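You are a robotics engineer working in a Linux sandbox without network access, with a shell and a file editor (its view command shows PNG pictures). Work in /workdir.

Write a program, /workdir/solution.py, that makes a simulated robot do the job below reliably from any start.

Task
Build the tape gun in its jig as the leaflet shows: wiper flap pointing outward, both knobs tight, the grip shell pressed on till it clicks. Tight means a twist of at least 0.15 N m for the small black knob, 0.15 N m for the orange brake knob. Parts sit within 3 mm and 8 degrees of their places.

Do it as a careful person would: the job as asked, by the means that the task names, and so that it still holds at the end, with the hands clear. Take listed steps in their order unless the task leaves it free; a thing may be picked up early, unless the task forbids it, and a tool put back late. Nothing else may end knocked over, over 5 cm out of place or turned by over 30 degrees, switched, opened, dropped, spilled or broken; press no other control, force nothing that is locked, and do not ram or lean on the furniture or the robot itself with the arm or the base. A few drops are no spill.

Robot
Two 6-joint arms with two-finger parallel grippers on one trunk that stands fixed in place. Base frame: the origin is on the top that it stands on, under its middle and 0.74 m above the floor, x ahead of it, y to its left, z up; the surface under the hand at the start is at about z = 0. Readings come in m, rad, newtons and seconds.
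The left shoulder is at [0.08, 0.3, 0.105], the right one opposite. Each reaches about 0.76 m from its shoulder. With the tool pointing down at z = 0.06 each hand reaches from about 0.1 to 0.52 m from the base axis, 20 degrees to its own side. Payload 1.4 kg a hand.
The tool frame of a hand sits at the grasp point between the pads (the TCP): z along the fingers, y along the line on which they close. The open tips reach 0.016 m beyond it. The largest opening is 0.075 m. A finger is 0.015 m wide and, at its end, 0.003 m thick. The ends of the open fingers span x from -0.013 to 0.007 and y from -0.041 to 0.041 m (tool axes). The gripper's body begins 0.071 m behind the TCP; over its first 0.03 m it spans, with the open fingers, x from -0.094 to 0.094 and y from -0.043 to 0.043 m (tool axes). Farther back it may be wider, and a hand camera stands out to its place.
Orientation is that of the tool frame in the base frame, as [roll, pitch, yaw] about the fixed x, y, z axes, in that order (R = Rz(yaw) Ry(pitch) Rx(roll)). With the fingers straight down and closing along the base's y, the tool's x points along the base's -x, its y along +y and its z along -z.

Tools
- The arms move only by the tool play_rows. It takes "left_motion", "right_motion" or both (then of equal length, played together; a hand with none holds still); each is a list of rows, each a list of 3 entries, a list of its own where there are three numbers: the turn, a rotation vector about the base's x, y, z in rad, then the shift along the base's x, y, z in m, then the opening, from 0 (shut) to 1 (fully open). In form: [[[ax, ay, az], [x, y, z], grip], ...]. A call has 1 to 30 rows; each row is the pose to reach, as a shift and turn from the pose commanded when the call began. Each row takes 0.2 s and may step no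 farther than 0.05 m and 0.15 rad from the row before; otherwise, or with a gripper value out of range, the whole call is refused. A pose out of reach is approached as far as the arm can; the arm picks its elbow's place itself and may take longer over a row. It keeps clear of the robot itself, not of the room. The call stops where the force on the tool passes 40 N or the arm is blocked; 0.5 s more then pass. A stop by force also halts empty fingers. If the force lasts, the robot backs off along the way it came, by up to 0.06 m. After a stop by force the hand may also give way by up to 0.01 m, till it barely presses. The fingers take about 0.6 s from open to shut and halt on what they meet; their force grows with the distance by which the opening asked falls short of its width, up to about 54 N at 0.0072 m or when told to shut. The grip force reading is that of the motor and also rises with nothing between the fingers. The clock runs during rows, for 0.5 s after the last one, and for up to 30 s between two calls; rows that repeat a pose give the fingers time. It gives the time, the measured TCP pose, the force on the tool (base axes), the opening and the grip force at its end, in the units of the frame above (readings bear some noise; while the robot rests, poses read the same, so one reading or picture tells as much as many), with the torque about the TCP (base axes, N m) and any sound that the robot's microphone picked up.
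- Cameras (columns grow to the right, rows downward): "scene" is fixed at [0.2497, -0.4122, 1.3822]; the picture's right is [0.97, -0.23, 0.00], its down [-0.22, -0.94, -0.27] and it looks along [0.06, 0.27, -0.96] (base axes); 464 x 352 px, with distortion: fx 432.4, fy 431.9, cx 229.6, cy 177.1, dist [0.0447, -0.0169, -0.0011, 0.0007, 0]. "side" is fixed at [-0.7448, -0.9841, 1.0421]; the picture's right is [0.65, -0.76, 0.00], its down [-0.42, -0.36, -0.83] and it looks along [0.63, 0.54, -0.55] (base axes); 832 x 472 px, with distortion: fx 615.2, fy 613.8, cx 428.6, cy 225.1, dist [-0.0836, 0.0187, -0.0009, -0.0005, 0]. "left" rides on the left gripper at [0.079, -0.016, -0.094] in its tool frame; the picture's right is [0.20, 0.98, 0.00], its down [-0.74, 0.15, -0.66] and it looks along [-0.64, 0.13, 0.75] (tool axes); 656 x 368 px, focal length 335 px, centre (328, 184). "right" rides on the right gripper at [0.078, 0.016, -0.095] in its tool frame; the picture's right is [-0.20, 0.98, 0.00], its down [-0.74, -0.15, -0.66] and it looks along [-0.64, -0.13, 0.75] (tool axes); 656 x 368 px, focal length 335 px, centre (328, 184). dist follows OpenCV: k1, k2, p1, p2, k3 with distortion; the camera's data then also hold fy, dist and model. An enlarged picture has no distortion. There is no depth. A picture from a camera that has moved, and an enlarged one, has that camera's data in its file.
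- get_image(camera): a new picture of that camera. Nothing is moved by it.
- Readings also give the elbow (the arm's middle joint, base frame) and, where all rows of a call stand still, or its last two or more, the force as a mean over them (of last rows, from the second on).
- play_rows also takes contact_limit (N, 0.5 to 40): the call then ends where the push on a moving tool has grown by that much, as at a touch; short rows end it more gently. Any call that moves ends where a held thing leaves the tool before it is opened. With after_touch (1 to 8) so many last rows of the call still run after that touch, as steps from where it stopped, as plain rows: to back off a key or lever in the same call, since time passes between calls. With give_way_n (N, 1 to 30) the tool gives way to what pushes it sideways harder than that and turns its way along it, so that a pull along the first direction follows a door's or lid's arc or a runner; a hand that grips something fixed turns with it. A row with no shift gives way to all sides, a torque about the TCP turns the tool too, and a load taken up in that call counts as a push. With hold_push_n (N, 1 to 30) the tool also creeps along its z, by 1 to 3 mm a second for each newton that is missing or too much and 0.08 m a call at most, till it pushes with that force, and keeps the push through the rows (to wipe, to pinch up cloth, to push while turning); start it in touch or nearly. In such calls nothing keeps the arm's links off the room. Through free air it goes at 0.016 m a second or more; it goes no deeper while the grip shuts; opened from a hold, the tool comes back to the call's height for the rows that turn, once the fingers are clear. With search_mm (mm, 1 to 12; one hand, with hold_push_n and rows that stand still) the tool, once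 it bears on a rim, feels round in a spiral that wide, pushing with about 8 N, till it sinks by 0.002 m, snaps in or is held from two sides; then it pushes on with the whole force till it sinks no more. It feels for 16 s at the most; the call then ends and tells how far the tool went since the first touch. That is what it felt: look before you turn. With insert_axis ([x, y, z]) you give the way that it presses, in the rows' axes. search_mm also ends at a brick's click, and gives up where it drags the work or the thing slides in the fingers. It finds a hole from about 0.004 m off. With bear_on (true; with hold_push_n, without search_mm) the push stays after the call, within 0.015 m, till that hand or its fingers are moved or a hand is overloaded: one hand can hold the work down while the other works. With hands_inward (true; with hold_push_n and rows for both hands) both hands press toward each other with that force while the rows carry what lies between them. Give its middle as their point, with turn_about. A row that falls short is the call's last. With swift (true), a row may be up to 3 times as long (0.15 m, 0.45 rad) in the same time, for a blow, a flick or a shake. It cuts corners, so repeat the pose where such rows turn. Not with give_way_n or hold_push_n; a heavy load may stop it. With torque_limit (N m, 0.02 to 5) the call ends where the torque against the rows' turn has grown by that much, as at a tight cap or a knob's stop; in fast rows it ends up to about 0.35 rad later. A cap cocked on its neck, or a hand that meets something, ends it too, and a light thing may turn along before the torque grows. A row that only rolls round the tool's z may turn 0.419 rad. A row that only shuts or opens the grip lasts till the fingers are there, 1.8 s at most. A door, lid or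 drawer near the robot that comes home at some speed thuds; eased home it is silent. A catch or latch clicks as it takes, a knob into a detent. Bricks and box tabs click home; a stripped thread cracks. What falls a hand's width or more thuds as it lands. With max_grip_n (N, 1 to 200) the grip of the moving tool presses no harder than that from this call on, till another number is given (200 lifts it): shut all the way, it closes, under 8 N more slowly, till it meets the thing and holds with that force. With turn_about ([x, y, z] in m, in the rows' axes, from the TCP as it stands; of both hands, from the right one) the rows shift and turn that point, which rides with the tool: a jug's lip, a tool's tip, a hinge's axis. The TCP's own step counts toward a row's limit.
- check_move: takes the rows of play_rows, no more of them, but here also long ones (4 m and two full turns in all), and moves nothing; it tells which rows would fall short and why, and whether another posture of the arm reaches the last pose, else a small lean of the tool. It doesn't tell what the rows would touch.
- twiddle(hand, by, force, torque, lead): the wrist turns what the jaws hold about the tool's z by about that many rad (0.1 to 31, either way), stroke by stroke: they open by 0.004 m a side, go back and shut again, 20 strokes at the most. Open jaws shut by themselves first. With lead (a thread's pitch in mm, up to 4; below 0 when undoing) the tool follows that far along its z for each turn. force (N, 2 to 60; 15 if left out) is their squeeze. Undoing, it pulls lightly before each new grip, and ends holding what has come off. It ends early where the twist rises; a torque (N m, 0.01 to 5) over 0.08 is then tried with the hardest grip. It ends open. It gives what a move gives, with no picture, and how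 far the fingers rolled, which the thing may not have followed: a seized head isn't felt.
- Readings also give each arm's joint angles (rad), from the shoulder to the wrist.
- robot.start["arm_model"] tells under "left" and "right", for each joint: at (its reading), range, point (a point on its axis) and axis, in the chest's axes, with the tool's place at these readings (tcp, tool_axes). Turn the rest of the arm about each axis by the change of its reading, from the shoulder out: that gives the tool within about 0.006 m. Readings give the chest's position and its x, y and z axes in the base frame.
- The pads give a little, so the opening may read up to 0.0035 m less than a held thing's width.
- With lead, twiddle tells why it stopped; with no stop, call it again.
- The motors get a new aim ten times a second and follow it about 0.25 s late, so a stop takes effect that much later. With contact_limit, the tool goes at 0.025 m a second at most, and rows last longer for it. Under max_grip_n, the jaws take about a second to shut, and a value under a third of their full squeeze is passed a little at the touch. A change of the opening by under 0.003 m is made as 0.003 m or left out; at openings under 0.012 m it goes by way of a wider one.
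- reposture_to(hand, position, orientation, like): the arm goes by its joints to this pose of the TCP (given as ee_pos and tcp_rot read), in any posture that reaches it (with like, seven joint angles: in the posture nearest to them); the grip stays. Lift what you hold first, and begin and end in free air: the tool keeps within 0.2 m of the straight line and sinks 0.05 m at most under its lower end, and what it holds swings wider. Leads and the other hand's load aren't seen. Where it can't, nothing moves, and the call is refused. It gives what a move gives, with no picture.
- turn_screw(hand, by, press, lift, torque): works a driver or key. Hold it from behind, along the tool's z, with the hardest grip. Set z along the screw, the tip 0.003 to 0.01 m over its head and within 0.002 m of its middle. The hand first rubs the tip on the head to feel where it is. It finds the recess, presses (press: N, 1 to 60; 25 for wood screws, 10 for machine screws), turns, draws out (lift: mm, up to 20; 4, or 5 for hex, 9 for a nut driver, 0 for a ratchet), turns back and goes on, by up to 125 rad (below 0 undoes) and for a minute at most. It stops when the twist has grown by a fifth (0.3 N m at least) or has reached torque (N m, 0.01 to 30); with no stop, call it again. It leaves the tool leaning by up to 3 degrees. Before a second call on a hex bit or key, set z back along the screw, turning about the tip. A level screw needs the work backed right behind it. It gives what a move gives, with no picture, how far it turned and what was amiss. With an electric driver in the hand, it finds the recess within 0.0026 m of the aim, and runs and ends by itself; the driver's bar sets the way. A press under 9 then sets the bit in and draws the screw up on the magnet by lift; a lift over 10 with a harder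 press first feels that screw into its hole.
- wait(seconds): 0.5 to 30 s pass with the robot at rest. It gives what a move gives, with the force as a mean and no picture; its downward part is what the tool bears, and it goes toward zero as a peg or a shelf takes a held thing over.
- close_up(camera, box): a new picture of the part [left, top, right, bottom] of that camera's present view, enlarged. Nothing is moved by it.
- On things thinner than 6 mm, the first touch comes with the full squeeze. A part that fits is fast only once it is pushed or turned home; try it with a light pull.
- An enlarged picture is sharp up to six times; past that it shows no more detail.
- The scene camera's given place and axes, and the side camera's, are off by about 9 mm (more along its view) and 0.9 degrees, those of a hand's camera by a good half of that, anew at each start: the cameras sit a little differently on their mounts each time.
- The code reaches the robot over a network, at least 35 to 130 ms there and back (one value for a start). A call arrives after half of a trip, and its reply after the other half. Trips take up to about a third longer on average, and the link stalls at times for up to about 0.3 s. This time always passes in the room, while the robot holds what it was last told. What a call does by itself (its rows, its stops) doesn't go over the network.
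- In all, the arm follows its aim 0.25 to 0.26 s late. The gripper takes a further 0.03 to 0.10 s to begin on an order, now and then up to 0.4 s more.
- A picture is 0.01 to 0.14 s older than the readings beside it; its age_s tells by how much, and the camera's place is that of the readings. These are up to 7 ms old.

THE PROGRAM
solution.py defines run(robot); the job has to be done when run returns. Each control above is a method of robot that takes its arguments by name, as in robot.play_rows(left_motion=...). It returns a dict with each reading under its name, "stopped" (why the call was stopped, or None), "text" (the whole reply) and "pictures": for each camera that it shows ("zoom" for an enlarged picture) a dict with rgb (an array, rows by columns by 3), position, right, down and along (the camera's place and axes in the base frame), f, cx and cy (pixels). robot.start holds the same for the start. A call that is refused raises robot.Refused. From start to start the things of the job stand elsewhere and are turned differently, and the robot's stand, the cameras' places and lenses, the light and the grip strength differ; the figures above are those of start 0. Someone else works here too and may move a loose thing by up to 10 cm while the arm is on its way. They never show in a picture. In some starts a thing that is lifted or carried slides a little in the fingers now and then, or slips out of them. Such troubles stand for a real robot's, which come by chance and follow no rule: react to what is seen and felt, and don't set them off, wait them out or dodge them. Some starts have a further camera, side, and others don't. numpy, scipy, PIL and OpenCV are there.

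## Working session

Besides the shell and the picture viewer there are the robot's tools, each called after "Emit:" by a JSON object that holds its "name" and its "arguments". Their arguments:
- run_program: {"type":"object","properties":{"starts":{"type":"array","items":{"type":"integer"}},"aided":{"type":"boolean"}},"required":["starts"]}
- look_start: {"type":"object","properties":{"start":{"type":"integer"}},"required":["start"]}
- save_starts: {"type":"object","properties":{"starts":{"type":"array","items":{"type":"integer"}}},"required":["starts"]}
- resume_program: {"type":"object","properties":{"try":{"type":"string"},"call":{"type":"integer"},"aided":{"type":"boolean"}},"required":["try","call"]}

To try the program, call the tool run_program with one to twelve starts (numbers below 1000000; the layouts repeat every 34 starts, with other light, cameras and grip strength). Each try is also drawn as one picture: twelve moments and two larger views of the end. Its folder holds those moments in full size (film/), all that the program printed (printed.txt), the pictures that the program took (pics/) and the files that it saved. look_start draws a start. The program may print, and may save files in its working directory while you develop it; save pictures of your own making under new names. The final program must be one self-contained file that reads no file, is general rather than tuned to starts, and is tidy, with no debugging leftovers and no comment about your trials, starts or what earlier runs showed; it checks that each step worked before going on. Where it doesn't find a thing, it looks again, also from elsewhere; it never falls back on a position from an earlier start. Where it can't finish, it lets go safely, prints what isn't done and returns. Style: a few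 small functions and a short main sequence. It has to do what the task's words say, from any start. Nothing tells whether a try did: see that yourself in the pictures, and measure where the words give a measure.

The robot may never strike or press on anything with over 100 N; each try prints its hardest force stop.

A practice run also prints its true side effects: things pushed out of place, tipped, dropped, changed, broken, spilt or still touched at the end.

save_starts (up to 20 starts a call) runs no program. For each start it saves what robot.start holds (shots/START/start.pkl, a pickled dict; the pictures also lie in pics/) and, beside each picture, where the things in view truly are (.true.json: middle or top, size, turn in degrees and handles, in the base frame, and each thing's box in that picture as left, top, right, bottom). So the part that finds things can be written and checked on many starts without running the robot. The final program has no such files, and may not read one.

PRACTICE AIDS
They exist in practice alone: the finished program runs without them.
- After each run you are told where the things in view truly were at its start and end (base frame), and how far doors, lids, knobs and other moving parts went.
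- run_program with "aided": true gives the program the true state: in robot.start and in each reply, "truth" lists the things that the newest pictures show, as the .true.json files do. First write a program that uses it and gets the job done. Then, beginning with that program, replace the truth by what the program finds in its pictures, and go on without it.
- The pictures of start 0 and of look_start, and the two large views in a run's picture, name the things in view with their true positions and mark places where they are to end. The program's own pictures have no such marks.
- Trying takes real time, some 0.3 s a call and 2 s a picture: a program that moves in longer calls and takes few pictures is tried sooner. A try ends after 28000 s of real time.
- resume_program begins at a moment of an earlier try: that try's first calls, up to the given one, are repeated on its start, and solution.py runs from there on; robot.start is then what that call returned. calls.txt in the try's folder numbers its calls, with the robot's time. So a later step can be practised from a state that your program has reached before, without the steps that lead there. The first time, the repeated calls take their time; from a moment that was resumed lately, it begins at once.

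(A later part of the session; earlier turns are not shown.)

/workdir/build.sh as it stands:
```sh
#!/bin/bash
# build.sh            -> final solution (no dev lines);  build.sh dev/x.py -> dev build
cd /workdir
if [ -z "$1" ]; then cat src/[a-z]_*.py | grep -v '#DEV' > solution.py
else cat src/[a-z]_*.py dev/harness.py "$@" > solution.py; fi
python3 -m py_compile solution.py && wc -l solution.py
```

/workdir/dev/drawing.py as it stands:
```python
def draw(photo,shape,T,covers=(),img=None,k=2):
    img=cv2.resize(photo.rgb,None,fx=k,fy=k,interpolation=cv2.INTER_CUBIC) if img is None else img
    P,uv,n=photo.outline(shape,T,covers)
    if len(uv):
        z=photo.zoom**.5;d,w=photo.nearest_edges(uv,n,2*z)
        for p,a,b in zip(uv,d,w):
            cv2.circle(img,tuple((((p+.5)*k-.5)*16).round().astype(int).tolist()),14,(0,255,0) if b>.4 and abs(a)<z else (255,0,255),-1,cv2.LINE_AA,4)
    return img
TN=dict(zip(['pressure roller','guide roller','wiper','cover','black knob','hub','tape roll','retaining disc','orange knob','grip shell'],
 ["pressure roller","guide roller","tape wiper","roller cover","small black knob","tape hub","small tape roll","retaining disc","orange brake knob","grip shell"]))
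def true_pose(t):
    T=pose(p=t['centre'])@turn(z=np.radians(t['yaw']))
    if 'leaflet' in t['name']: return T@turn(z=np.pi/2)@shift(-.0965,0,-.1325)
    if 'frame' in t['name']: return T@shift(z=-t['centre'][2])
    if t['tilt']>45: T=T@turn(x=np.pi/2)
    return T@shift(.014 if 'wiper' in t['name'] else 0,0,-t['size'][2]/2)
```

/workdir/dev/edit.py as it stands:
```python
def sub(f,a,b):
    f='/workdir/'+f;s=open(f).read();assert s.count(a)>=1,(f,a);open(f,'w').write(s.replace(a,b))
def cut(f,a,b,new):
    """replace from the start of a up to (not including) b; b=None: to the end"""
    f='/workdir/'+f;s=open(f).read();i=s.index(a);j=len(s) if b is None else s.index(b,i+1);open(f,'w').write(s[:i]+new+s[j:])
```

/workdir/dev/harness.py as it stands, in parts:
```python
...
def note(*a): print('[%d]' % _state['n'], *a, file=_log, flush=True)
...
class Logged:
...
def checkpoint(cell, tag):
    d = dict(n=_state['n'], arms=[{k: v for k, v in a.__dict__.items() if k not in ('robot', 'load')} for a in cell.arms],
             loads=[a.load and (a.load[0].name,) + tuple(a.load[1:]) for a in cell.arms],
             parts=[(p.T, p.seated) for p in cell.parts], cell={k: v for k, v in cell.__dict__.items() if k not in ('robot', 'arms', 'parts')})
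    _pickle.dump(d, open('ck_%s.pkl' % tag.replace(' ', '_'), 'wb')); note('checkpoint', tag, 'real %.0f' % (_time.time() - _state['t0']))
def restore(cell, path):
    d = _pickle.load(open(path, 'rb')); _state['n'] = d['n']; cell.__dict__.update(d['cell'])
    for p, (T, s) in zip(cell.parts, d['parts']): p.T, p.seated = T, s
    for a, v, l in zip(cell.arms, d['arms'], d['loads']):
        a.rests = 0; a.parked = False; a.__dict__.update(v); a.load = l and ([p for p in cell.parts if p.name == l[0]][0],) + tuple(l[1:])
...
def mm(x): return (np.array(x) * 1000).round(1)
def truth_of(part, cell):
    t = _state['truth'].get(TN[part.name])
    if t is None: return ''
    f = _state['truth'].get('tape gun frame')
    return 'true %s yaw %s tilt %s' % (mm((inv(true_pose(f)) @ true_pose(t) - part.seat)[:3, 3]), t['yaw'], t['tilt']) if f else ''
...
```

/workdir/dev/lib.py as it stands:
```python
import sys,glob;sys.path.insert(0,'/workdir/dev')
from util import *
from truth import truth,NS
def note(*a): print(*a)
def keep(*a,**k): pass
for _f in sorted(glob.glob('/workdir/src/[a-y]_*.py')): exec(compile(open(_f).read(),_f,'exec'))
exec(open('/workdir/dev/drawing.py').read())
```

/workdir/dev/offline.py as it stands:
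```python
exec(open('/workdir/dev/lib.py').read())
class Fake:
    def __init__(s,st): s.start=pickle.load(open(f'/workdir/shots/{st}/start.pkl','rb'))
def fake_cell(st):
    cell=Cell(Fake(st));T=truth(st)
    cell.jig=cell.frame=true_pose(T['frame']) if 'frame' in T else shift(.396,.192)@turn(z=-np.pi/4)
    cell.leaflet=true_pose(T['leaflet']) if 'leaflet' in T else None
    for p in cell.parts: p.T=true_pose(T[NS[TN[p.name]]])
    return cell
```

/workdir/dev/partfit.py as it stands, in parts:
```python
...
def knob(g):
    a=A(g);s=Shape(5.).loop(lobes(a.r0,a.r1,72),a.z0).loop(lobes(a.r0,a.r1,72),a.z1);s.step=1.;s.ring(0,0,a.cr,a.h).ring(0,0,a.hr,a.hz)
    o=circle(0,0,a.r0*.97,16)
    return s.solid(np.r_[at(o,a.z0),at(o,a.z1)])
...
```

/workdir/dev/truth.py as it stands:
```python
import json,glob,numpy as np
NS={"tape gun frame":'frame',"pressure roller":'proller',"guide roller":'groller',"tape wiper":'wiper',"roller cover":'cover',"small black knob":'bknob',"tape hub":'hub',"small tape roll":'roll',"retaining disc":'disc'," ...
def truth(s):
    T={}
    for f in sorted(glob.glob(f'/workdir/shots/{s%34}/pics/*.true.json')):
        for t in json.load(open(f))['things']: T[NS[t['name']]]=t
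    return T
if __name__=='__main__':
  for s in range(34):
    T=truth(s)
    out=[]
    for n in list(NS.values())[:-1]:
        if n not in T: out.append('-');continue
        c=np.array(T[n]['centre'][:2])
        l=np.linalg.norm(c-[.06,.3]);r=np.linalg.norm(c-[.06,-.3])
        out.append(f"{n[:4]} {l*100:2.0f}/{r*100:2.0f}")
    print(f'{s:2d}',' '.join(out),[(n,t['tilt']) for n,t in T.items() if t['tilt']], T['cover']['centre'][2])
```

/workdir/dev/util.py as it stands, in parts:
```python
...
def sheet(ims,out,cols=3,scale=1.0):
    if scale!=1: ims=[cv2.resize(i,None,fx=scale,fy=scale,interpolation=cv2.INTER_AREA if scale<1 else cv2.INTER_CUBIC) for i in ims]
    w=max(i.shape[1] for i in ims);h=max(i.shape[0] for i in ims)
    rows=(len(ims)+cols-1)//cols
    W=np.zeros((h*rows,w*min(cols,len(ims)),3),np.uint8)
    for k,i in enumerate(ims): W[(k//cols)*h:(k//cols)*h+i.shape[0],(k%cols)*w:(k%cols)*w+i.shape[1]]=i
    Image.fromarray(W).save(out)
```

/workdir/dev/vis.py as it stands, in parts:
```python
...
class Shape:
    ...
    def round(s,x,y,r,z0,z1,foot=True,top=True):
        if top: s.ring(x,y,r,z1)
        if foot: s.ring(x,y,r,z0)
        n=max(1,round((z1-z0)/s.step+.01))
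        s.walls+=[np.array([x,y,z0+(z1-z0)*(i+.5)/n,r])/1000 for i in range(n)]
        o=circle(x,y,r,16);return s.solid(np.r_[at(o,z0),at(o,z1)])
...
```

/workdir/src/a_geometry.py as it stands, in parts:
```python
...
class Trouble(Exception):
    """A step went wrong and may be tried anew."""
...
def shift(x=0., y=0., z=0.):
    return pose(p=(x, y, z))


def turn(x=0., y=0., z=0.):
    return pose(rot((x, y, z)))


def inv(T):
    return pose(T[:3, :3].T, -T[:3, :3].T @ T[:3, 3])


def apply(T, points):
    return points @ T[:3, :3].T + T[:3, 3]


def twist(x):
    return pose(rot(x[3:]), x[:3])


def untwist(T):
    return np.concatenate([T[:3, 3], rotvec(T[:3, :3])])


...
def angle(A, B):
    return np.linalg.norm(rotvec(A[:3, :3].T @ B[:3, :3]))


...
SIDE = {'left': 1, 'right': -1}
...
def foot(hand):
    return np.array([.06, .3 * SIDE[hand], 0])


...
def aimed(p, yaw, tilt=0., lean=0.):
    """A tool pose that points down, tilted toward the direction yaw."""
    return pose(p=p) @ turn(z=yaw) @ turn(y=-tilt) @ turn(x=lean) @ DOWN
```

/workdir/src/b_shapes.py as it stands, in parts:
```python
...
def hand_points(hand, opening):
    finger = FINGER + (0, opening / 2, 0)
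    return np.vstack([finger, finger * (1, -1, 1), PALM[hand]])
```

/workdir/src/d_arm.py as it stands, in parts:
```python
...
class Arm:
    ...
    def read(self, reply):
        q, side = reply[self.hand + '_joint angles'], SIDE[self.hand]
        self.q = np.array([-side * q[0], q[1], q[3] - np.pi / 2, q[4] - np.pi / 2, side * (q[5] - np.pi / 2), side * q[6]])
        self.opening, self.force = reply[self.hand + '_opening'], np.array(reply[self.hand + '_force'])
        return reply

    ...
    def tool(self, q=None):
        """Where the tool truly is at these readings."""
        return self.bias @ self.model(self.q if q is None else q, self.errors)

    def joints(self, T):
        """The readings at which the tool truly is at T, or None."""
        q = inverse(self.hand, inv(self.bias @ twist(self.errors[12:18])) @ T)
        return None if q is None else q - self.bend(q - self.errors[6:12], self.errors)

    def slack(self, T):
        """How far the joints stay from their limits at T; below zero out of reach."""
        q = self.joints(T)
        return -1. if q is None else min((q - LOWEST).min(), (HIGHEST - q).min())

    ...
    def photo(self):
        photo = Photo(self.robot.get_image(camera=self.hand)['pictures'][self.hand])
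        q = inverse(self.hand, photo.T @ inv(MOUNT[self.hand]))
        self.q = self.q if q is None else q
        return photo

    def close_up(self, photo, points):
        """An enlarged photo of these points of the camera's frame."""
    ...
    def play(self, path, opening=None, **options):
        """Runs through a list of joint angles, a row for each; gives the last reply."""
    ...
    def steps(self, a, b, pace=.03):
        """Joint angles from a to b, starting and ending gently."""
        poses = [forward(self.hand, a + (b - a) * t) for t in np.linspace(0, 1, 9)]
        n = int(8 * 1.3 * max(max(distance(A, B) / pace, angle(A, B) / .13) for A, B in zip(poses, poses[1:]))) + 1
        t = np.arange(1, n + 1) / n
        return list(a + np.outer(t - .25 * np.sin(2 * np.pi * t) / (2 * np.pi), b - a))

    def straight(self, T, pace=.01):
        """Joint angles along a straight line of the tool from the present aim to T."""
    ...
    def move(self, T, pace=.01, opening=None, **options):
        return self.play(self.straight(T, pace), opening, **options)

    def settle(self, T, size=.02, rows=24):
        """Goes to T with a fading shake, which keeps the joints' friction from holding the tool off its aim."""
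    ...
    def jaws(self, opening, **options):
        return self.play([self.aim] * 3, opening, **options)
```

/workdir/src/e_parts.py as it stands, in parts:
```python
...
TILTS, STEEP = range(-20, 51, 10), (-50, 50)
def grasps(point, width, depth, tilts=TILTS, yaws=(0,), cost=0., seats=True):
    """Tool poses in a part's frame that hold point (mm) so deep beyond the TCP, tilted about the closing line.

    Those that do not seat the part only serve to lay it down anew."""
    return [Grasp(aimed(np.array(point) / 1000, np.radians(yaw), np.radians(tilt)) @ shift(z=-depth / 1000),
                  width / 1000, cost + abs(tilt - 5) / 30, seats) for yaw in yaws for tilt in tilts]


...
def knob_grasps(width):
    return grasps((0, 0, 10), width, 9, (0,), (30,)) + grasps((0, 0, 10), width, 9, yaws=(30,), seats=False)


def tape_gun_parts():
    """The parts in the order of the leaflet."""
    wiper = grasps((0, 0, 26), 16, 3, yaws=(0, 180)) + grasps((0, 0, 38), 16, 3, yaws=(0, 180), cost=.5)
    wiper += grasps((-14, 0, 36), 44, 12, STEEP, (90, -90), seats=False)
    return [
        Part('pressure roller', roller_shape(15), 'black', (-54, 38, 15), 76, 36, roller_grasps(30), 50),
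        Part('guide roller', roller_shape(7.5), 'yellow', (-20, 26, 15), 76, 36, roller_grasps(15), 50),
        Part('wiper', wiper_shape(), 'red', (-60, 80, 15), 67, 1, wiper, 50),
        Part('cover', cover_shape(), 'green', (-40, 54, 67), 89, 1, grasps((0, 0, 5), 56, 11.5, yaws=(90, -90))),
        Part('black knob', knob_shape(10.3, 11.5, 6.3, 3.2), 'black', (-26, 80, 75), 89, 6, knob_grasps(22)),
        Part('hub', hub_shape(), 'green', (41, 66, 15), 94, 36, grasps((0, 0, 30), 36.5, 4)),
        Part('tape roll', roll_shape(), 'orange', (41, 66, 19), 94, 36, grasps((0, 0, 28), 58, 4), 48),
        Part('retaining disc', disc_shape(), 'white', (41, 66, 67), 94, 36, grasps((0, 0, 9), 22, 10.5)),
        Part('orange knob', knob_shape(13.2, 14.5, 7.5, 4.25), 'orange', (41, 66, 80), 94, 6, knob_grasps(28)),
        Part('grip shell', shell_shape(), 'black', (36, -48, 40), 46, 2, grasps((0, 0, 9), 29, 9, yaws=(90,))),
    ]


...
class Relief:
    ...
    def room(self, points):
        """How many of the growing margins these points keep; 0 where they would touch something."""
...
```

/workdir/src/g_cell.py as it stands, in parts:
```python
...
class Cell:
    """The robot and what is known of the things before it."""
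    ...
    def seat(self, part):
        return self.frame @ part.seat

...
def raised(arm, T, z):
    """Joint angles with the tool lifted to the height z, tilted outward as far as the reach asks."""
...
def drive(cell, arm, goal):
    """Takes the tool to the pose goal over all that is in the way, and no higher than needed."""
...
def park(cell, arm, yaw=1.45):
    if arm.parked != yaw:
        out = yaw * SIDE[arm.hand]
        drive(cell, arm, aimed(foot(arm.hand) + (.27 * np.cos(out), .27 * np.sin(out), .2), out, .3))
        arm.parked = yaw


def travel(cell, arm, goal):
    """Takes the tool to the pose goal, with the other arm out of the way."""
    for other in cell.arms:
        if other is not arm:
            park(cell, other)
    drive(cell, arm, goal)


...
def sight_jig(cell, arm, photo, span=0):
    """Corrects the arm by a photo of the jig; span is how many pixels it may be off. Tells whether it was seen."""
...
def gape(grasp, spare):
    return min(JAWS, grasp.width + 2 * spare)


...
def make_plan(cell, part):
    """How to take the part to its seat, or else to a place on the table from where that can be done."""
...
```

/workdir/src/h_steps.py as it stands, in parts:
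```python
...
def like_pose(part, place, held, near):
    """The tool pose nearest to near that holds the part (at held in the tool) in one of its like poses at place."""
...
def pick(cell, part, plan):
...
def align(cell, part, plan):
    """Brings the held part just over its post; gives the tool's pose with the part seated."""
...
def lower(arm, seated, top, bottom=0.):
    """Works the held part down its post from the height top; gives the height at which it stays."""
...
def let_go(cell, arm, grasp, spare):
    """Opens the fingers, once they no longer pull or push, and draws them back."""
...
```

```bash
cd /workdir; cut -c1-170 runs/022_start10/log.txt
```

```text
[289] hub left 0.46145424797304496 False
[293]    fit 1 hub share 0.77 n 916 d [ 2.2  0.7 -1.6]
[295]    pre [ 2.   0.2  1.3 -3.3  4.1 -2.1]
[296]    at [-1.9  0.2 -6.4 -1.9 -6.7 -2. ] [ 1.1 -0.6  2.2]
[297]    settled [-0.1 -0.3 -2.2  1.1 -5.9 -2. ] [-0.7  1.3 -0.9]
[298]    shut 35.3 56.4 [-0.4 -0.2 -2.1  1.2 -4.9  0. ] [-1.   0.8  0.5]
[302]    fit 2 held share 0.67 n 738 d [ -0.   -0.5  -1.1   0.1 -10.3  -0. ]
[302]    fit 3 jig share 0.79 n 387 d [-0.8  0.9  0.2]
[302]    off [-1.8  1.1] tool [ 1.3  0.5 -5.9  2.9 -4.   5.4] true [-2.  1. 88.] yaw 40.0 tilt 1
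[305]    fit 4 held share 0.71 n 736 d [-0.1  0.1  0.1  0.3  0.8 -0. ]
[305]    fit 5 jig share 0.74 n 378 d [-0.6 -1.  -0.1]
[305]    off [-0.7 -1.3] tool [ 0.4 -1.5  1.7 -0.5  5.  -0.3] true [-1. -1. 81.] yaw 40.0 tilt 1
[308]    fit 6 held share 0.69 n 736 d [ 0.1 -0.  -0.1  0.1 -0.6 -0. ]
[308]    fit 7 jig share 0.78 n 381 d [0.1 0.4 0.2]
[308]    off [0.2 0.1] tool [-0.2  0.2 -0.8 -0.2 -2.8 -0.8] true [ 0.  0. 84.] yaw 40.0 tilt 1
[308] checkpoint hover hub real 34
[309]    in [-11.9  -0.4 -69.3   1.9  -3.7   0.5] 70.3 [-0.7  0.7 -1.9]
[310]    down 0 [ -8.   -0.9 -52.2  -0.4   0.7   3.7] 52.8 [ 0.1  0.1 -0.2]
[311]    down 0 [ -6.    0.1 -37.   -2.2  -1.   -0.3] 37.4 [-0.1  0.1 -1.1]
[312]    down 0 [ -3.5  -0.3 -21.5   0.1   1.1  -0.3] 21.8 [ 1.4 -0.9 -0.4]
[313]    down 0 [-0.7  0.2 -7.4  3.4 -1.9  0.5] 7.4 [-0.3  1.2 -0.7]
[314]    down 0 [ -0.5   0.4  -0.2   3.4 -14.9   2.8] 0.3 [ 1.7 -1.3  2.4]
[318] true [-1.  1.  0.] yaw 40.0 tilt 0
[318] checkpoint hub real 68
[318] tape roll right 0.6670006130842525 False
[325]    fit 8 tape roll share 0.85 n 1228 d [ 0.8 -1.2  0.2]
[327]    pre [-0.2  1.1 -1.  -1.1 -2.5  2.1]
[328]    at [ 0.   1.6 -2.1 -1.3 -4.6  0.2] [-1.3 -0.7  0.7]
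[329]    settled [ 0.5  0.2  0.4 -2.7  4.6  0.6] [-0.5 -1.   0.2]
[330]    shut 56.3 56.7 [ 0.4 -0.2  0.2 -0.8  4.4 -0.4] [ 0.1 -0.2 -0.2]
[334]    fit 9 held share 0.82 n 1082 d [-0.9 -0.3 -0.3  3.3 -2.4 -1.2]
[334]    fit 10 jig share 0.85 n 122 d [-1.1  0.6  0.4]
[334]    off [-0.4 -0.8] tool [-0.1 -0.2 -1.4  5.5 14.3 -7.1] true [ 0.  1. 79.] yaw -80.0 tilt 1
[337]    fit 11 held share 0.81 n 1082 d [ 0.  -0.  -0.   0.1  0.  -0. ]
[337]    fit 12 jig share 0.84 n 126 d [-0.1 -0.   0.3]
[337]    off [-0.7 -1.4] tool [ 1.6 -0.7  1.2  5.3  5.  -2.6] true [-1.  0. 76.] yaw -80.0 tilt 0
[340]    fit 13 held share 0.82 n 1082 d [ 0.  -0.  -0.  -0.4  0.3  0.1]
[340]    fit 14 jig share 0.83 n 123 d [-0.  -0.1  0. ]
[340]    off [-0.1 -0.2] tool [ 0.4 -0.1  0.5 -0.1  1.1  0.6] true [ 0.  1. 77.] yaw -80.0 tilt 0
[340] checkpoint hover tape roll real 108
[341]    in [-19.3  -1.1 -59.8   4.2   9.1  -4. ] 62.8 [ 0.  -1.2 -1.9]
[342]    down 0 [-15.6   0.7 -43.2  -1.6   0.6  -3.9] 45.9 [-0.1  0.5 -0.3]
[343]    down 0 [ -7.8  -0.5 -26.    2.3   5.5  -2.5] 27.1 [ 0.5  0.  -1.2]
[344]    down 0 [ -3.2  -0.6 -10.9   0.3  -0.1  -1.9] 11.4 [-0.7 -0.7 -2.3]
[345]    down 0 [-0.6 -0.8  0.2 -4.3 -8.8  3. ] 0.0 [-1.6 -1.7  0.4]
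[349] true [ 0.  0. -1.] yaw -80.0 tilt 0
[349] checkpoint tape roll real 138
[349] retaining disc right 1.4947378912050193 False
[353]    fit 15 retaining disc share 0.80 n 754 d [-0.5 -0.5  0. ]
[355]    pre [-0.8  0.9 -1.4 -3.  -6.7 -0.8]
[356]    at [-0.6  0.7 -1.8 -2.  -3.5 -1.1] [-1.   0.5  0.1]
[357]    settled [ 0.1 -0.3 -0.6 -1.5 -3.5 -0.2] [-0.9  0.6  0.3]
[358]    shut 20.4 57.0 [ 0.1 -0.7 -0.3  1.1  0.8  1.4] [0.  0.2 0.8]
[362]    fit 16 held share 0.76 n 570 d [-1.5 -1.  -0.1  3.1 -1.4 -0.5]
[362]    fit 17 jig share 0.83 n 99 d [ 0.8 -1.   0.3]
[362]    off [ 2.5 -1.7] tool [-1.6 -2.8 -7.4  9.   2.   5.1] true [ 3.  -1.  37.5] yaw -141.0 tilt 1
[365]    fit 18 held share 0.75 n 570 d [  0.1  -0.    0.    3.3 -13.3  -0.6]
[365]    fit 19 jig share 0.81 n 119 d [-0.8  0.5 -0. ]
[365]    off [-0.9 -0.7] tool [  1.5   0.4   0.9   5.1 -10.2  -1.6] true [-1.   1.  29.5] yaw -141.0 tilt 1
[368]    fit 20 held share 0.76 n 568 d [ 0.  -0.   0.   0.3 -0.5 -0.1]
[368]    fit 21 jig share 0.84 n 121 d [ 0.2 -0.3 -0.1]
[368]    off [-0.9 -0.1] tool [ 0.9  0.6  2.1 -3.9  4.   1. ] true [-1.   1.  27.5] yaw -141.0 tilt 0
[368] checkpoint hover retaining disc real 172
[369]    in [ -3.1   0.2 -19.5  -1.7  -3.4   3.3] 19.8 [-0.3 -0.7 -1.1]
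[370]    down 0 [-1.2 -1.3 -5.4  0.6 -2.3  5.3] 5.5 [-2.3 -2.  -0.6]
[371]    down 0 [ -0.2  -0.5  -0.5   3.1 -10.1   4.2] 0.5 [1.5 1.9 2.8]
[375] true [ 0.   1.  -0.5] yaw -142.0 tilt 0
[375] checkpoint retaining disc real 200
```

```bash
cd /workdir; python3 - <<'EOF'
import sys;sys.path.insert(0,'dev')
from edit import *
sub('src/e_parts.py',"(41, 66, 19)","(41, 66, 18.5)")
sub('src/e_parts.py',"""    return grasps((0, 0, 10), width, 9, (0,), (30,)) + grasps((0, 0, 10), width, 9, yaws=(30,), seats=False)""",
"""    return [grasp for tilt in TILTS for grasp in grasps((0, 0, 9.5 + abs(tilt) / 12), width, 9, (tilt,), (30,))]""")
open('src/h_steps.py','a').write('''def knob_arc(cell, part):
    """The arm and the tool poses for the best clockwise stroke on a knob."""
    relief, best = cell.relief(part), (0, None, None)
    for arm in cell.arms:
        for grasp in part.holds:
            points, arc = hand_points(arm.hand, gape(grasp, .006)), []
            for a in np.arange(0, 11, .12):
                T = cell.seat(part) @ turn(z=-a) @ grasp.T
                free = min(arm.slack(T), arm.slack(shift(z=.025) @ T)) > .08 and relief.room(apply(T, points)) > 0
                arc = arc + [T] if free else []
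                best = max(best, (len(arc) / (1 + grasp.cost), arm, arc), key=lambda b: b[0])
    if best[1] is None or len(best[2]) < 6:
        raise Trouble('there is no room to turn the %s' % part.name)
    return best[1:]


def stroke(arm, arc, width, pace):
    """Takes a new grip at the start of the arc and follows it; gives the turn made and whether the knob held."""
    here = min(range(len(arc)), key=lambda i: angle(arc[i], arm.tool()))
    arm.play(arm.straight(arc[here]) + [arm.joints(T) for T in arc[here::-1]])
    arm.settle(arc[0], .016, 10)
    arm.jaws(0, max_grip_n=40)
    if abs(arm.opening - width) > .004:
        raise Trouble('the fingers missed the knob')
    rows = [arm.joints(a @ twist(untwist(inv(a) @ b) * t)) for a, b in zip(arc, arc[1:]) for t in np.arange(1, pace + 1) / pace]
    reply = arm.play(rows[:30], torque_limit=.25)
    made = min(range(len(arc)), key=lambda i: angle(arc[i], arm.tool())) * .12
    note('   stroke %.2f' % made, mm(arm.opening), reply[arm.hand + '_moment'], arm.force, mm(untwist(inv(arc[round(made / .12)]) @ arm.tool())))  #DEV
    arm.jaws(width + .012)
    return made, bool(reply['stopped']) or reply[arm.hand + '_moment'][2] > .25
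''')
EOF
cat > dev/x4.py <<'EOF'
def run(robot):
    robot=Logged(robot);cell=Cell(robot);restore(cell,'/workdir/runs/022_start10/ck_retaining_disc.pkl')
    part=cell.parts[8];plan=make_plan(cell,part);note(part.name,plan.arm.hand,plan.cost,plan.relay is not None)
    pick(cell,part,plan);arm=plan.arm
    travel(cell, arm, shift(z=part.rise + .01) @ like_pose(part, cell.seat(part), arm.load[1], plan.goal))
    seated=align(cell,part,plan);lower(arm,seated,part.rise,.006);let_go(cell,arm,plan.grasp,.005);part.T=cell.seat(part);arm.photo();note(truth_of(part,cell))
    checkpoint(cell,'oknob on')
    part.holds=part.holds[5:6]
    arm,arc=knob_arc(cell,part);note(arm.hand,len(arc),arc[0][:3,2]);arc=arc[:31]
    arm.jaws(.04);travel(cell,arm,shift(z=.025)@arc[0]);sight_jig(cell,arm,arm.photo(),20);arm.settle(shift(z=.015)@arc[0]);arm.move(arc[0],.005)
    slow=False
    for k in range(30):
        made,held=stroke(arm,arc[:6] if slow else arc,.028,4 if slow else 1);arm.photo();note(k,truth_of(part,cell))
        if held and slow: break
        slow=held
    arm.move(shift(z=.025)@arm.tool(arm.aim))
    checkpoint(cell,'oknob')
    part=cell.parts[9];plan=make_plan(cell,part);note(part.name,plan.arm.hand,plan.cost,plan.relay is not None)
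    pick(cell,part,plan);arm=plan.arm
    travel(cell, arm, shift(z=part.rise + .01) @ like_pose(part, cell.seat(part), arm.load[1], plan.goal))
    seated=align(cell,part,plan);checkpoint(cell,'hover shell');lower(arm,seated,part.rise,.0);arm.photo();note(truth_of(part,cell));checkpoint(cell,'shell on')
EOF
./build.sh dev/x4.py
```

```text
1167 solution.py
```

Emit:
{"name": "resume_program", "arguments": {"try": "022_start10", "call": 375, "aided": true}}

```text
start 10: the program crashed; ended at 998 s after 41 calls; force stops 0; side effects: gun frame is still touched; picture: runs/023_start10/film.png
truly, at the start (base frame, m): pressure roller middle [0.463, 0.324, 0.025], turned -163.0 degrees; guide roller middle [0.126, 0.015, 0.025], turned 43.0 degrees; tape wiper middle [0.453, 0.156, 0.025], turned -135.0 degrees; roller cover middle [0.329, 0.194, 0.019], turned -91.0 degrees; tape hub middle [0.432, 0.045, 0.026], turned 23.0 degrees; small tape roll middle [0.429, -0.188, 0.024], turned -99.0 degrees; retaining disc middle [0.21, -0.217, 0.007], turned 167.0 degrees; small black knob middle [0.128, 0.061, 0.008], turned 51.0 degrees; orange brake knob middle [0.467, -0.258, 0.008], turned -146.0 degrees; grip shell middle [0.467, -0.371, 0.008], turned 141.0 degrees; tape gun frame middle [0.294, -0.034, 0.053], turned 0.0 degrees; tape gun leaflet middle [0.629, -0.045, 0.133], turned -93.0 degrees
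truly, at the end (base frame, m): pressure roller middle [0.239, 0.004, 0.04], turned 161.0 degrees; guide roller middle [0.274, -0.008, 0.04], turned 74.0 degrees; tape wiper middle [0.22, 0.046, 0.04], turned 0.0 degrees; roller cover middle [0.253, 0.02, 0.071], turned 0.0 degrees; tape hub middle [0.335, 0.033, 0.041], turned 42.0 degrees; small tape roll middle [0.335, 0.033, 0.042], turned -75.0 degrees; retaining disc middle [0.335, 0.033, 0.073], turned -148.0 degrees; small black knob middle [0.267, 0.046, 0.083], turned -158.0 degrees; orange brake knob middle [0.374, 0.056, 0.02], turned -136.0 degrees; grip shell middle [0.467, -0.371, 0.008], turned 141.0 degrees; tape gun frame middle [0.294, -0.034, 0.053], turned 0.0 degrees; tape gun leaflet middle [0.629, -0.045, 0.133], turned -93.0 degrees
Traceback (most recent call last):
  File "solution.py", line 1159, in run
    made,held=stroke(arm,arc[:6] if slow else arc,.028,4 if slow else 1);arm.photo();note(k,truth_of(part,cell))
              ~~~~~~^^^^^^^^^^^^^^^^^^^^^^^^^^^^^^^^^^^^^^^^^^^^^^^^^^^^
  File "solution.py", line 1087, in stroke
    raise Trouble('the fingers missed the knob')
<run_path>.Trouble: the fingers missed the knob
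```

```bash
cd /workdir; cut -c1-170 runs/023_start10/log.txt
```

```text
[375] orange knob right 0.6657346696090918 False
[379]    fit 1 orange knob share 0.44 n 452 d [-1.6 -2.5  3.4]
[381]    pre [ 0.6  0.9 -1.6  1.3 -1.3  0.6]
[382]    at [-0.9  0.6 -3.2  1.4 -5.4  0.5] [ 0.5 -0.4  0.6]
[383]    settled [-0.7  1.3  0.8 -5.4 -1.7  1.5] [-1.2 -0.7  0.6]
[384]    shut 28.0 57.2 [-0.2  0.7  0.7  0.2  0.4  1.6] [-0.1 -0.1  0.5]
[388]    fit 2 held share 0.48 n 390 d [ 0.   0.9  0.   1.9 39.7 -1.2]
[388]    fit 3 jig share 0.83 n 128 d [-0.1 -0.   0.3]
[388]    off [-3.9 -1.6] tool [ 0.3  0.5 -8.4 -3.  42.6  2.2] true [ 1.  1. 22.] yaw -123.0 tilt 0
[391]    fit 4 held share 0.46 n 390 d [ 0.2  0.1 -0.4  1.1 11.7 -1.9]
[391]    fit 5 jig share 0.83 n 117 d [-0.5  0.3 -0.2]
[391]    off [-0.1 -1.6] tool [ 0.7 -1.3  0.1  3.3 11.6 -1.3] true [ 4.  1. 14.] yaw -123.0 tilt 2
[394]    fit 6 held share 0.45 n 390 d [ 0.1  0.  -0.1  0.4  1.2 -0.4]
[394]    fit 7 jig share 0.81 n 118 d [-0.1 -0.1 -0. ]
[394]    off [-2.1  0.3] tool [ 1.6  1.3 -0.3  0.6  5.6 -2.5] true [ 2.  3. 14.] yaw -123.0 tilt 2
[397]    fit 8 held share 0.46 n 390 d [-0.  -0.   0.   0.8  0.9 -1.2]
[397]    fit 9 jig share 0.82 n 114 d [ 0.3 -0.4  0.1]
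[397]    off [ 0.3 -0.2] tool [-0.2 -0.4  0.1 -1.8  1.7 -0.6] true [ 5.  3. 14.] yaw -123.0 tilt 3
[398]    in [ -7.4   0.4 -15.8  -8.4 -20.4   1.7] 17.4 [-0.4  0.1  2.7]
[399]    down 0 [ -7.    1.1 -15.7 -10.4 -31.5  -0.7] 17.2 [0.1 0.2 4.6]
[400]    down 0.0045 [ -8.6   0.3 -15.4  -7.9 -27.9  -0.4] 17.5 [-2.8 -3.6  1.1]
[401]    down 0.006 [-10.3   1.  -10.4  -4.2 -29.2   4.7] 13.6 [0.8 0.4 1.5]
[405] true [ 39.  24. -68.] yaw -136.0 tilt 0
[405] checkpoint oknob on real 359
[405] left 25 [ 0.3866  0.317  -0.866 ]
[411]    jig not seen 0.8341013759053584 18
```

```bash
cd /workdir; python3 - <<'EOF'
import sys;sys.path.insert(0,'dev')
from util import *
ims=[np.array(Image.open(f'runs/023_start10/fits/{k:03d}.jpg')) for k in (1,2)]+[np.array(Image.open(f'runs/016_start10/fits/{k}')) for k in sorted(os.listdir('runs/016_start10/fits')) if k.endswith('jpg') and pickle.load(open('runs/016_start10/fits/'+k[:-3]+'pkl','rb'))['tag'] in('black knob',)]
sheet(ims,'view/a.png',2,.9)
EOF
```

```text
(no output)
```

View /workdir/view/a.png

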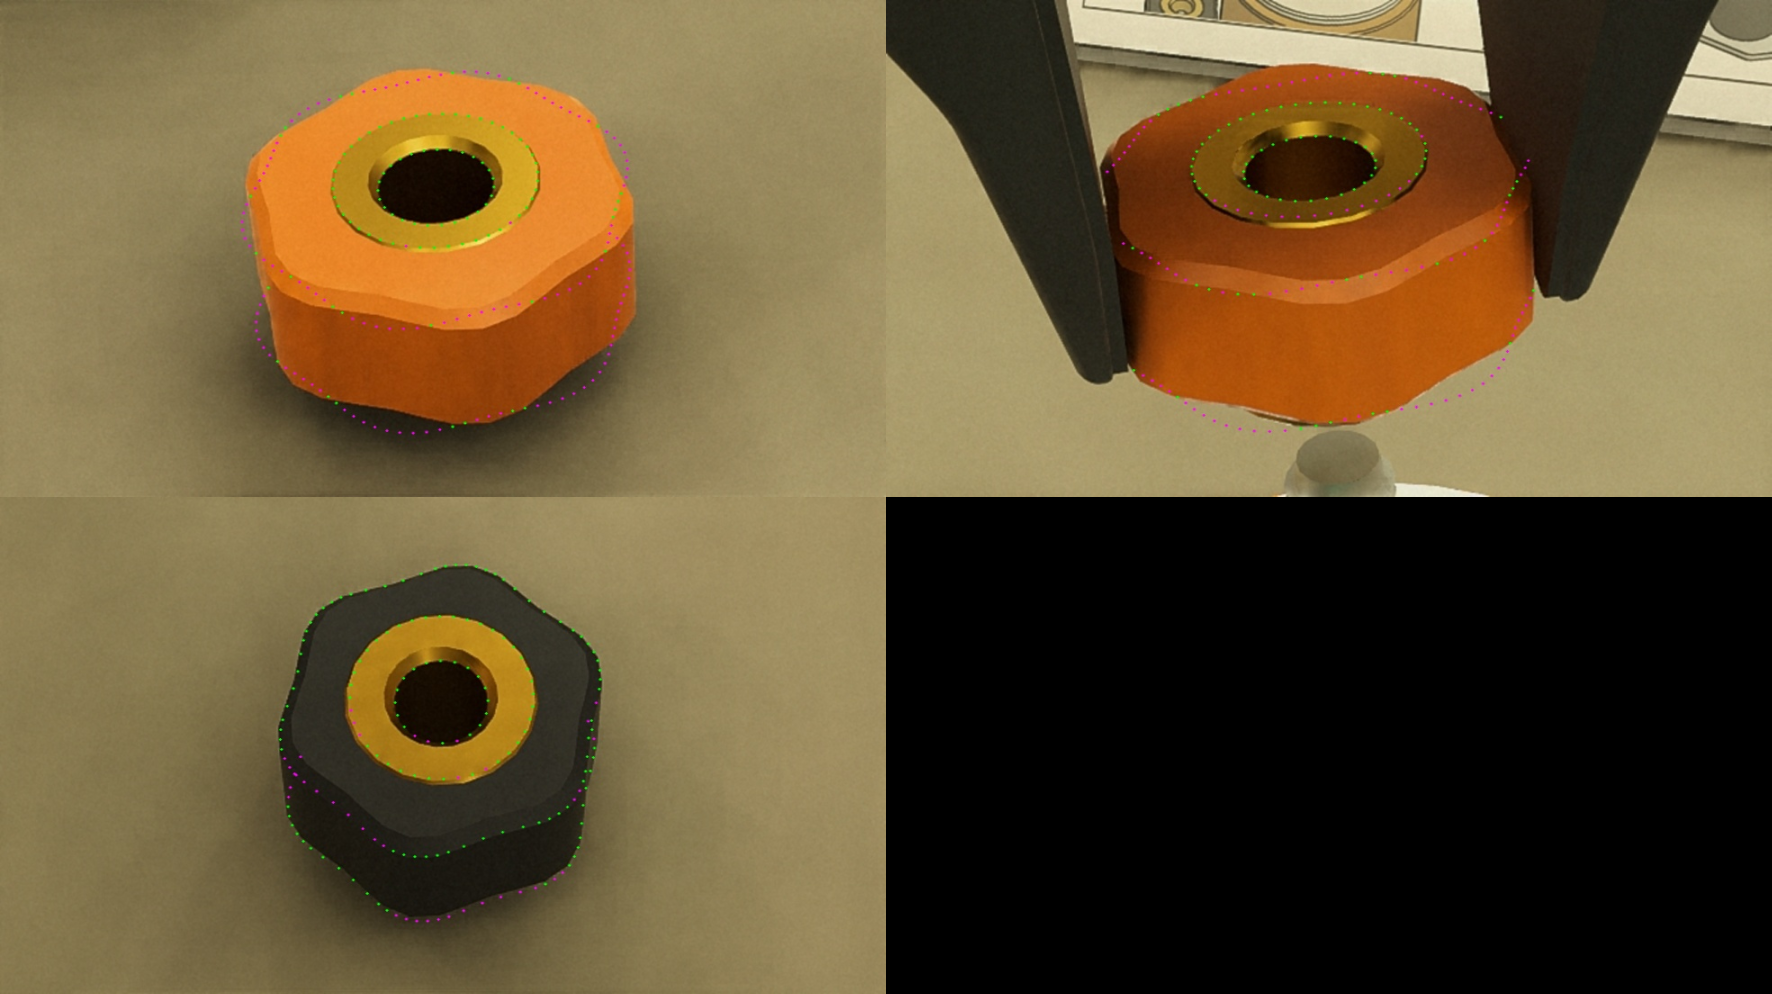

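```bash
cd /workdir; python3 - <<'EOF'
exec(open('dev/lib.py').read())
import collections
for s in range(0,40,3):
    p=pickle.load(open(f'shots/{s}/start.pkl','rb'))['pictures'];c=p['scene']
    print(s,list(p),c['rgb'].shape,np.round(c['position'],2),np.round(c['right'],2),np.round(c['along'],2),round(c['f']),[k for k in c if k not in('rgb','position','right','down','along','f','cx','cy')])
P=np.array([t['centre'] for s in range(34) for n,t in truth(s).items() if n not in('leaflet',)]);print(P.min(0),P.max(0))
sheet([pickle.load(open(f'shots/{s}/start.pkl','rb'))['pictures']['scene']['rgb'] for s in (1,3,6,12,13,18,20,33,37)],'view/a.png',3,1.2)
EOF
```

```text
0 ['scene', 'right', 'left', 'side'] (352, 464, 3) [ 0.25 -0.41  1.38] [ 0.97 -0.23  0.  ] [ 0.06  0.27 -0.96] 432 ['fy', 'dist', 'model', 'age_s']
3 ['scene', 'right', 'left', 'side'] (352, 464, 3) [-0.04  0.26  1.35] [-0.83 -0.55  0.  ] [ 0.22 -0.33 -0.92] 469 ['fy', 'dist', 'model', 'age_s']
6 ['scene', 'right', 'left', 'side'] (352, 464, 3) [ 0.06 -0.27  1.11] [ 0.51 -0.86  0.  ] [ 0.15  0.09 -0.98] 365 ['fy', 'dist', 'model', 'age_s']
9 ['scene', 'right', 'left', 'side'] (352, 464, 3) [0.25 0.31 1.09] [-0.96  0.26  0.  ] [-0.03 -0.11 -0.99] 328 ['fy', 'dist', 'model', 'age_s']
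12 ['scene', 'right', 'left', 'side'] (352, 464, 3) [0.09 0.3  1.12] [-0.28 -0.96  0.  ] [ 0.23 -0.07 -0.97] 388 ['fy', 'dist', 'model', 'age_s']
15 ['scene', 'right', 'left', 'side'] (352, 464, 3) [-0.22  0.34  1.35] [-0.34 -0.94  0.  ] [ 0.36 -0.13 -0.92] 469 ['fy', 'dist', 'model', 'age_s']
18 ['scene', 'right', 'left', 'side'] (352, 464, 3) [0.02 0.1  1.11] [ 0.16 -0.99  0.  ] [ 0.24  0.04 -0.97] 414 ['fy', 'dist', 'model', 'age_s']
21 ['scene', 'right', 'left', 'side'] (352, 464, 3) [-0.01 -0.04  1.09] [ 0.24 -0.97  0.  ] [ 0.31  0.08 -0.95] 455 ['fy', 'dist', 'model', 'age_s']
24 ['scene', 'right', 'left', 'side'] (352, 464, 3) [0.43 0.12 1.09] [-0.47  0.88  0.  ] [-0.19 -0.1  -0.98] 333 ['fy', 'dist', 'model', 'age_s']
27 ['scene', 'right', 'left', 'side'] (352, 464, 3) [0.16 0.22 1.44] [-0.85 -0.53  0.  ] [ 0.07 -0.12 -0.99] 469 ['fy', 'dist', 'model', 'age_s']
30 ['scene', 'right', 'left', 'side'] (352, 464, 3) [-0.02  0.22  1.09] [ 0.06 -1.    0.  ] [ 0.27  0.02 -0.96] 322 ['fy', 'dist', 'model', 'age_s']
33 ['scene', 'right', 'left', 'side'] (352, 464, 3) [ 0.02 -0.06  1.1 ] [-0.15 -0.99  0.  ] [ 0.24 -0.04 -0.97] 354 ['fy', 'dist', 'model', 'age_s']
36 ['scene', 'right', 'left', 'side'] (352, 464, 3) [ 0.07 -0.43  1.1 ] [ 0.44 -0.9   0.  ] [ 0.26  0.13 -0.96] 336 ['fy', 'dist', 'model', 'age_s']
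39 ['scene', 'right', 'left', 'side'] (352, 464, 3) [ 0.14 -0.08  1.03] [ 0.84 -0.55  0.  ] [ 0.09  0.13 -0.99] 270 ['fy', 'dist', 'model', 'age_s']
[ 0.034 -0.597  0.007] [0.737 0.612 0.053]
```

View /workdir/view/a.png

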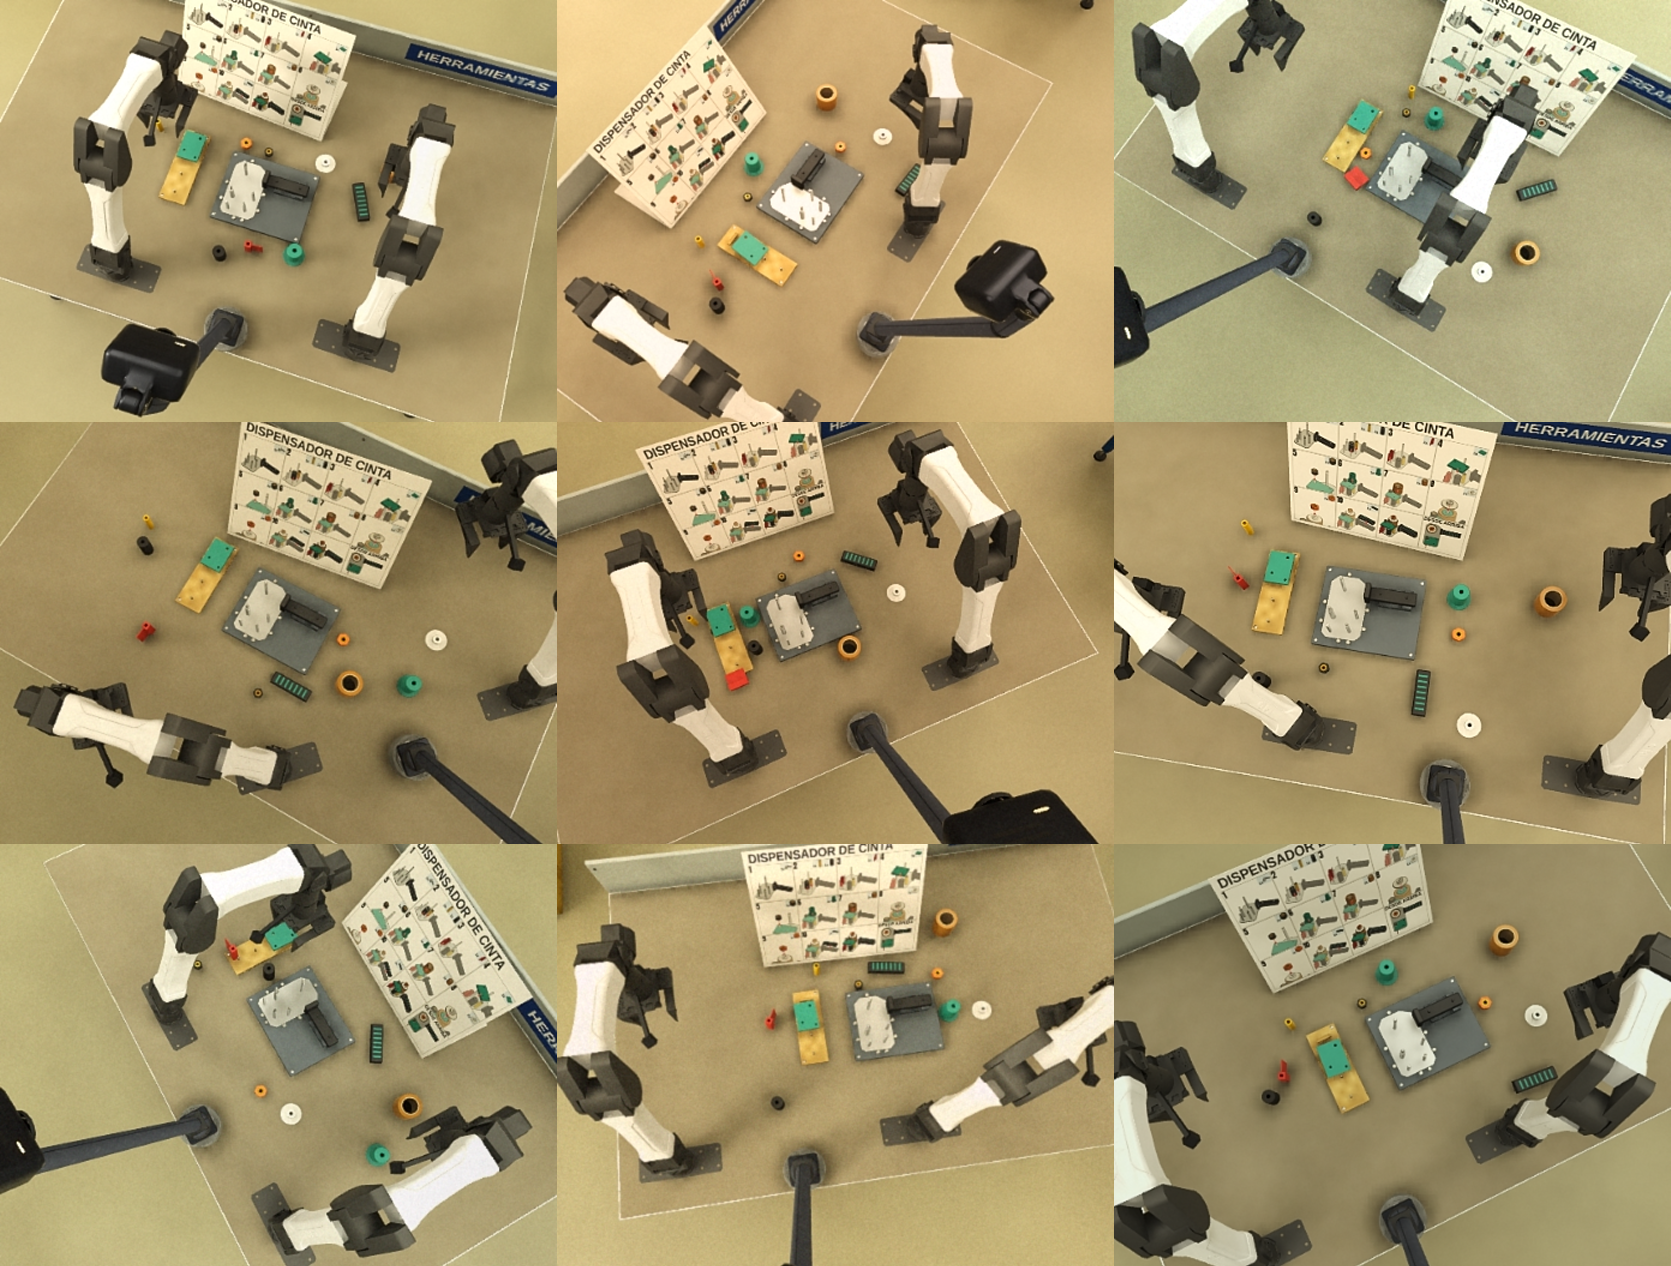

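```bash
cd /workdir; python3 - <<'EOF'
import sys;sys.path.insert(0,'dev')
from edit import *
sub('src/g_cell.py',"""        drive(cell, arm, aimed(foot(arm.hand) + (.27 * np.cos(out), .27 * np.sin(out), .2), out, .3))""",
"""        drive(cell, arm, aimed(foot(arm.hand) + (.24 * np.cos(out), .24 * np.sin(out), .2), out, .2))""")
EOF
cat > dev/x5.py <<'EOF'
def run(robot):
    robot=Logged(robot);cell=Cell(robot)
    for arm in cell.arms:
        arm.play(arm.steps(arm.aim,raised(arm,arm.tool(),.19)));park(cell,arm)
    H,W=robot.start['pictures']['scene']['rgb'].shape[:2]
    tiles=[]
    for i in range(3):
        for j in range(3):
            box=np.array([i*.32*W,j*.32*H,(i*.32+.36)*W,(j*.32+.36)*H]).round().astype(int).tolist()
            p=dict(robot.close_up(camera='scene',box=box)['pictures']['zoom']);p['png']=cv2.imencode('.png',p.pop('rgb'))[1];tiles.append(p)
    _pickle.dump(dict(tiles=tiles,q=[a.q for a in cell.arms],truth=_state['truth']),open('scene.pkl','wb'))
    print(cv2.imdecode(p['png'],1).shape,p['f'],round(_time.time()-_state['t0']))
EOF
./build.sh dev/x5.py; python3 - <<'EOF'
exec(open('/workdir/dev/offline.py').read())
c=fake_cell(0)
for a in c.arms:
  for yaw in 1.45,2.2,.6:
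    out=yaw*SIDE[a.hand];T=aimed(foot(a.hand) + (.24 * np.cos(out), .24 * np.sin(out), .2), out, .2);print(a.joints(T),a.slack(T))
for s in range(34):
    c=fake_cell(s);print(s,[(a.tool()[:3,3]).round(2).tolist() for a in c.arms],end='; ')
EOF
```

```text
1158 solution.py
[ 1.45   -0.0988  0.0042 -0.1342 -0.      0.    ] 0.09917871413456056
[ 2.2    -0.0988  0.0042 -0.1342 -0.      0.    ] 0.09917871413456023
[ 0.6    -0.0988  0.0042 -0.1342  0.      0.    ] 0.09917871413456023
[-1.45   -0.0988  0.0042 -0.1342  0.     -0.    ] 0.09917871413456056
[-2.2    -0.0988  0.0042 -0.1342  0.     -0.    ] 0.09917871413456023
[-0.6    -0.0988  0.0042 -0.1342 -0.     -0.    ] 0.09917871413456023
0 [[0.39, 0.3, 0.11], [0.39, -0.3, 0.11]]; 1 [[0.39, 0.3, 0.1], [0.39, -0.3, 0.11]]; 2 [[0.39, 0.3, 0.11], [0.16, -0.54, 0.12]]; 3 [[0.39, 0.3, 0.11], [0.17, -0.53, 0.11]]; 4 [[0.39, 0.3, 0.11], [0.39, -0.3, 0.11]]; 5 [[0.39, 0.3, 0.11], [0.39, -0.3, 0.11]]; 6 [[0.39, 0.3, 0.11], [0.39, -0.3, 0.11]]; 7 [[0.39, 0.3, 0.12], [0.39, -0.3, 0.12]]; 8 [[0.39, 0.3, 0.11], [0.39, -0.3, 0.11]]; 9 [[0.39, 0.3, 0.1], [0.39, -0.3, 0.11]]; 10 [[0.39, 0.3, 0.11], [0.39, -0.3, 0.11]]; 11 [[0.39, 0.3, 0.1], [0.39, -0.3, 0.11]]; 12 [[0.21, 0.62, 0.1], [0.39, -0.3, 0.11]]; 13 [[0.39, 0.3, 0.11], [0.39, -0.3, 0.11]]; 14 [[0.39, 0.3, 0.1], [0.39, -0.3, 0.11]]; 15 [[0.39, 0.3, 0.11], [0.39, -0.3, 0.11]]; 16 [[0.39, 0.3, 0.11], [0.39, -0.3, 0.11]]; 17 [[0.39, 0.3, 0.11], [0.39, -0.3, 0.11]]; 18 [[0.19, 0.63, 0.1], [0.39, -0.3, 0.11]]; 19 [[0.39, 0.3, 0.1], [0.39, -0.3, 0.11]]; 20 [[0.39, 0.3, 0.11], [0.39, -0.3, 0.11]]; 21 [[0.39, 0.3, 0.11], [0.39, -0.3, 0.11]]; 22 [[0.39, 0.3, 0.11], [0.39, -0.3, 0.11]]; 23 [[0.39, 0.3, 0.11], [0.39, -0.3, 0.12]]; 24 [[0.39, 0.3, 0.1], [0.39, -0.3, 0.11]]; 25 [[0.39, 0.3, 0.11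], [0.39, -0.3, 0.12]]; 26 [[0.39, 0.3, 0.11], [0.39, -0.3, 0.11]]; 27 [[0.39, 0.3, 0.11], [0.39, -0.3, 0.12]]; 28 [[0.39, 0.3, 0.11], [0.39, -0.3, 0.11]]; 29 [[0.39, 0.3, 0.11], [0.39, -0.3, 0.12]]; 30 [[0.39, 0.3, 0.11], [0.39, -0.3, 0.11]]; 31 [[0.39, 0.3, 0.11], [0.39, -0.3, 0.11]]; 32 [[0.39, 0.3, 0.11], [0.39, -0.3, 0.11]]; 33 [[0.39, 0.3, 0.11], [0.19, -0.63, 0.11]]; 
```

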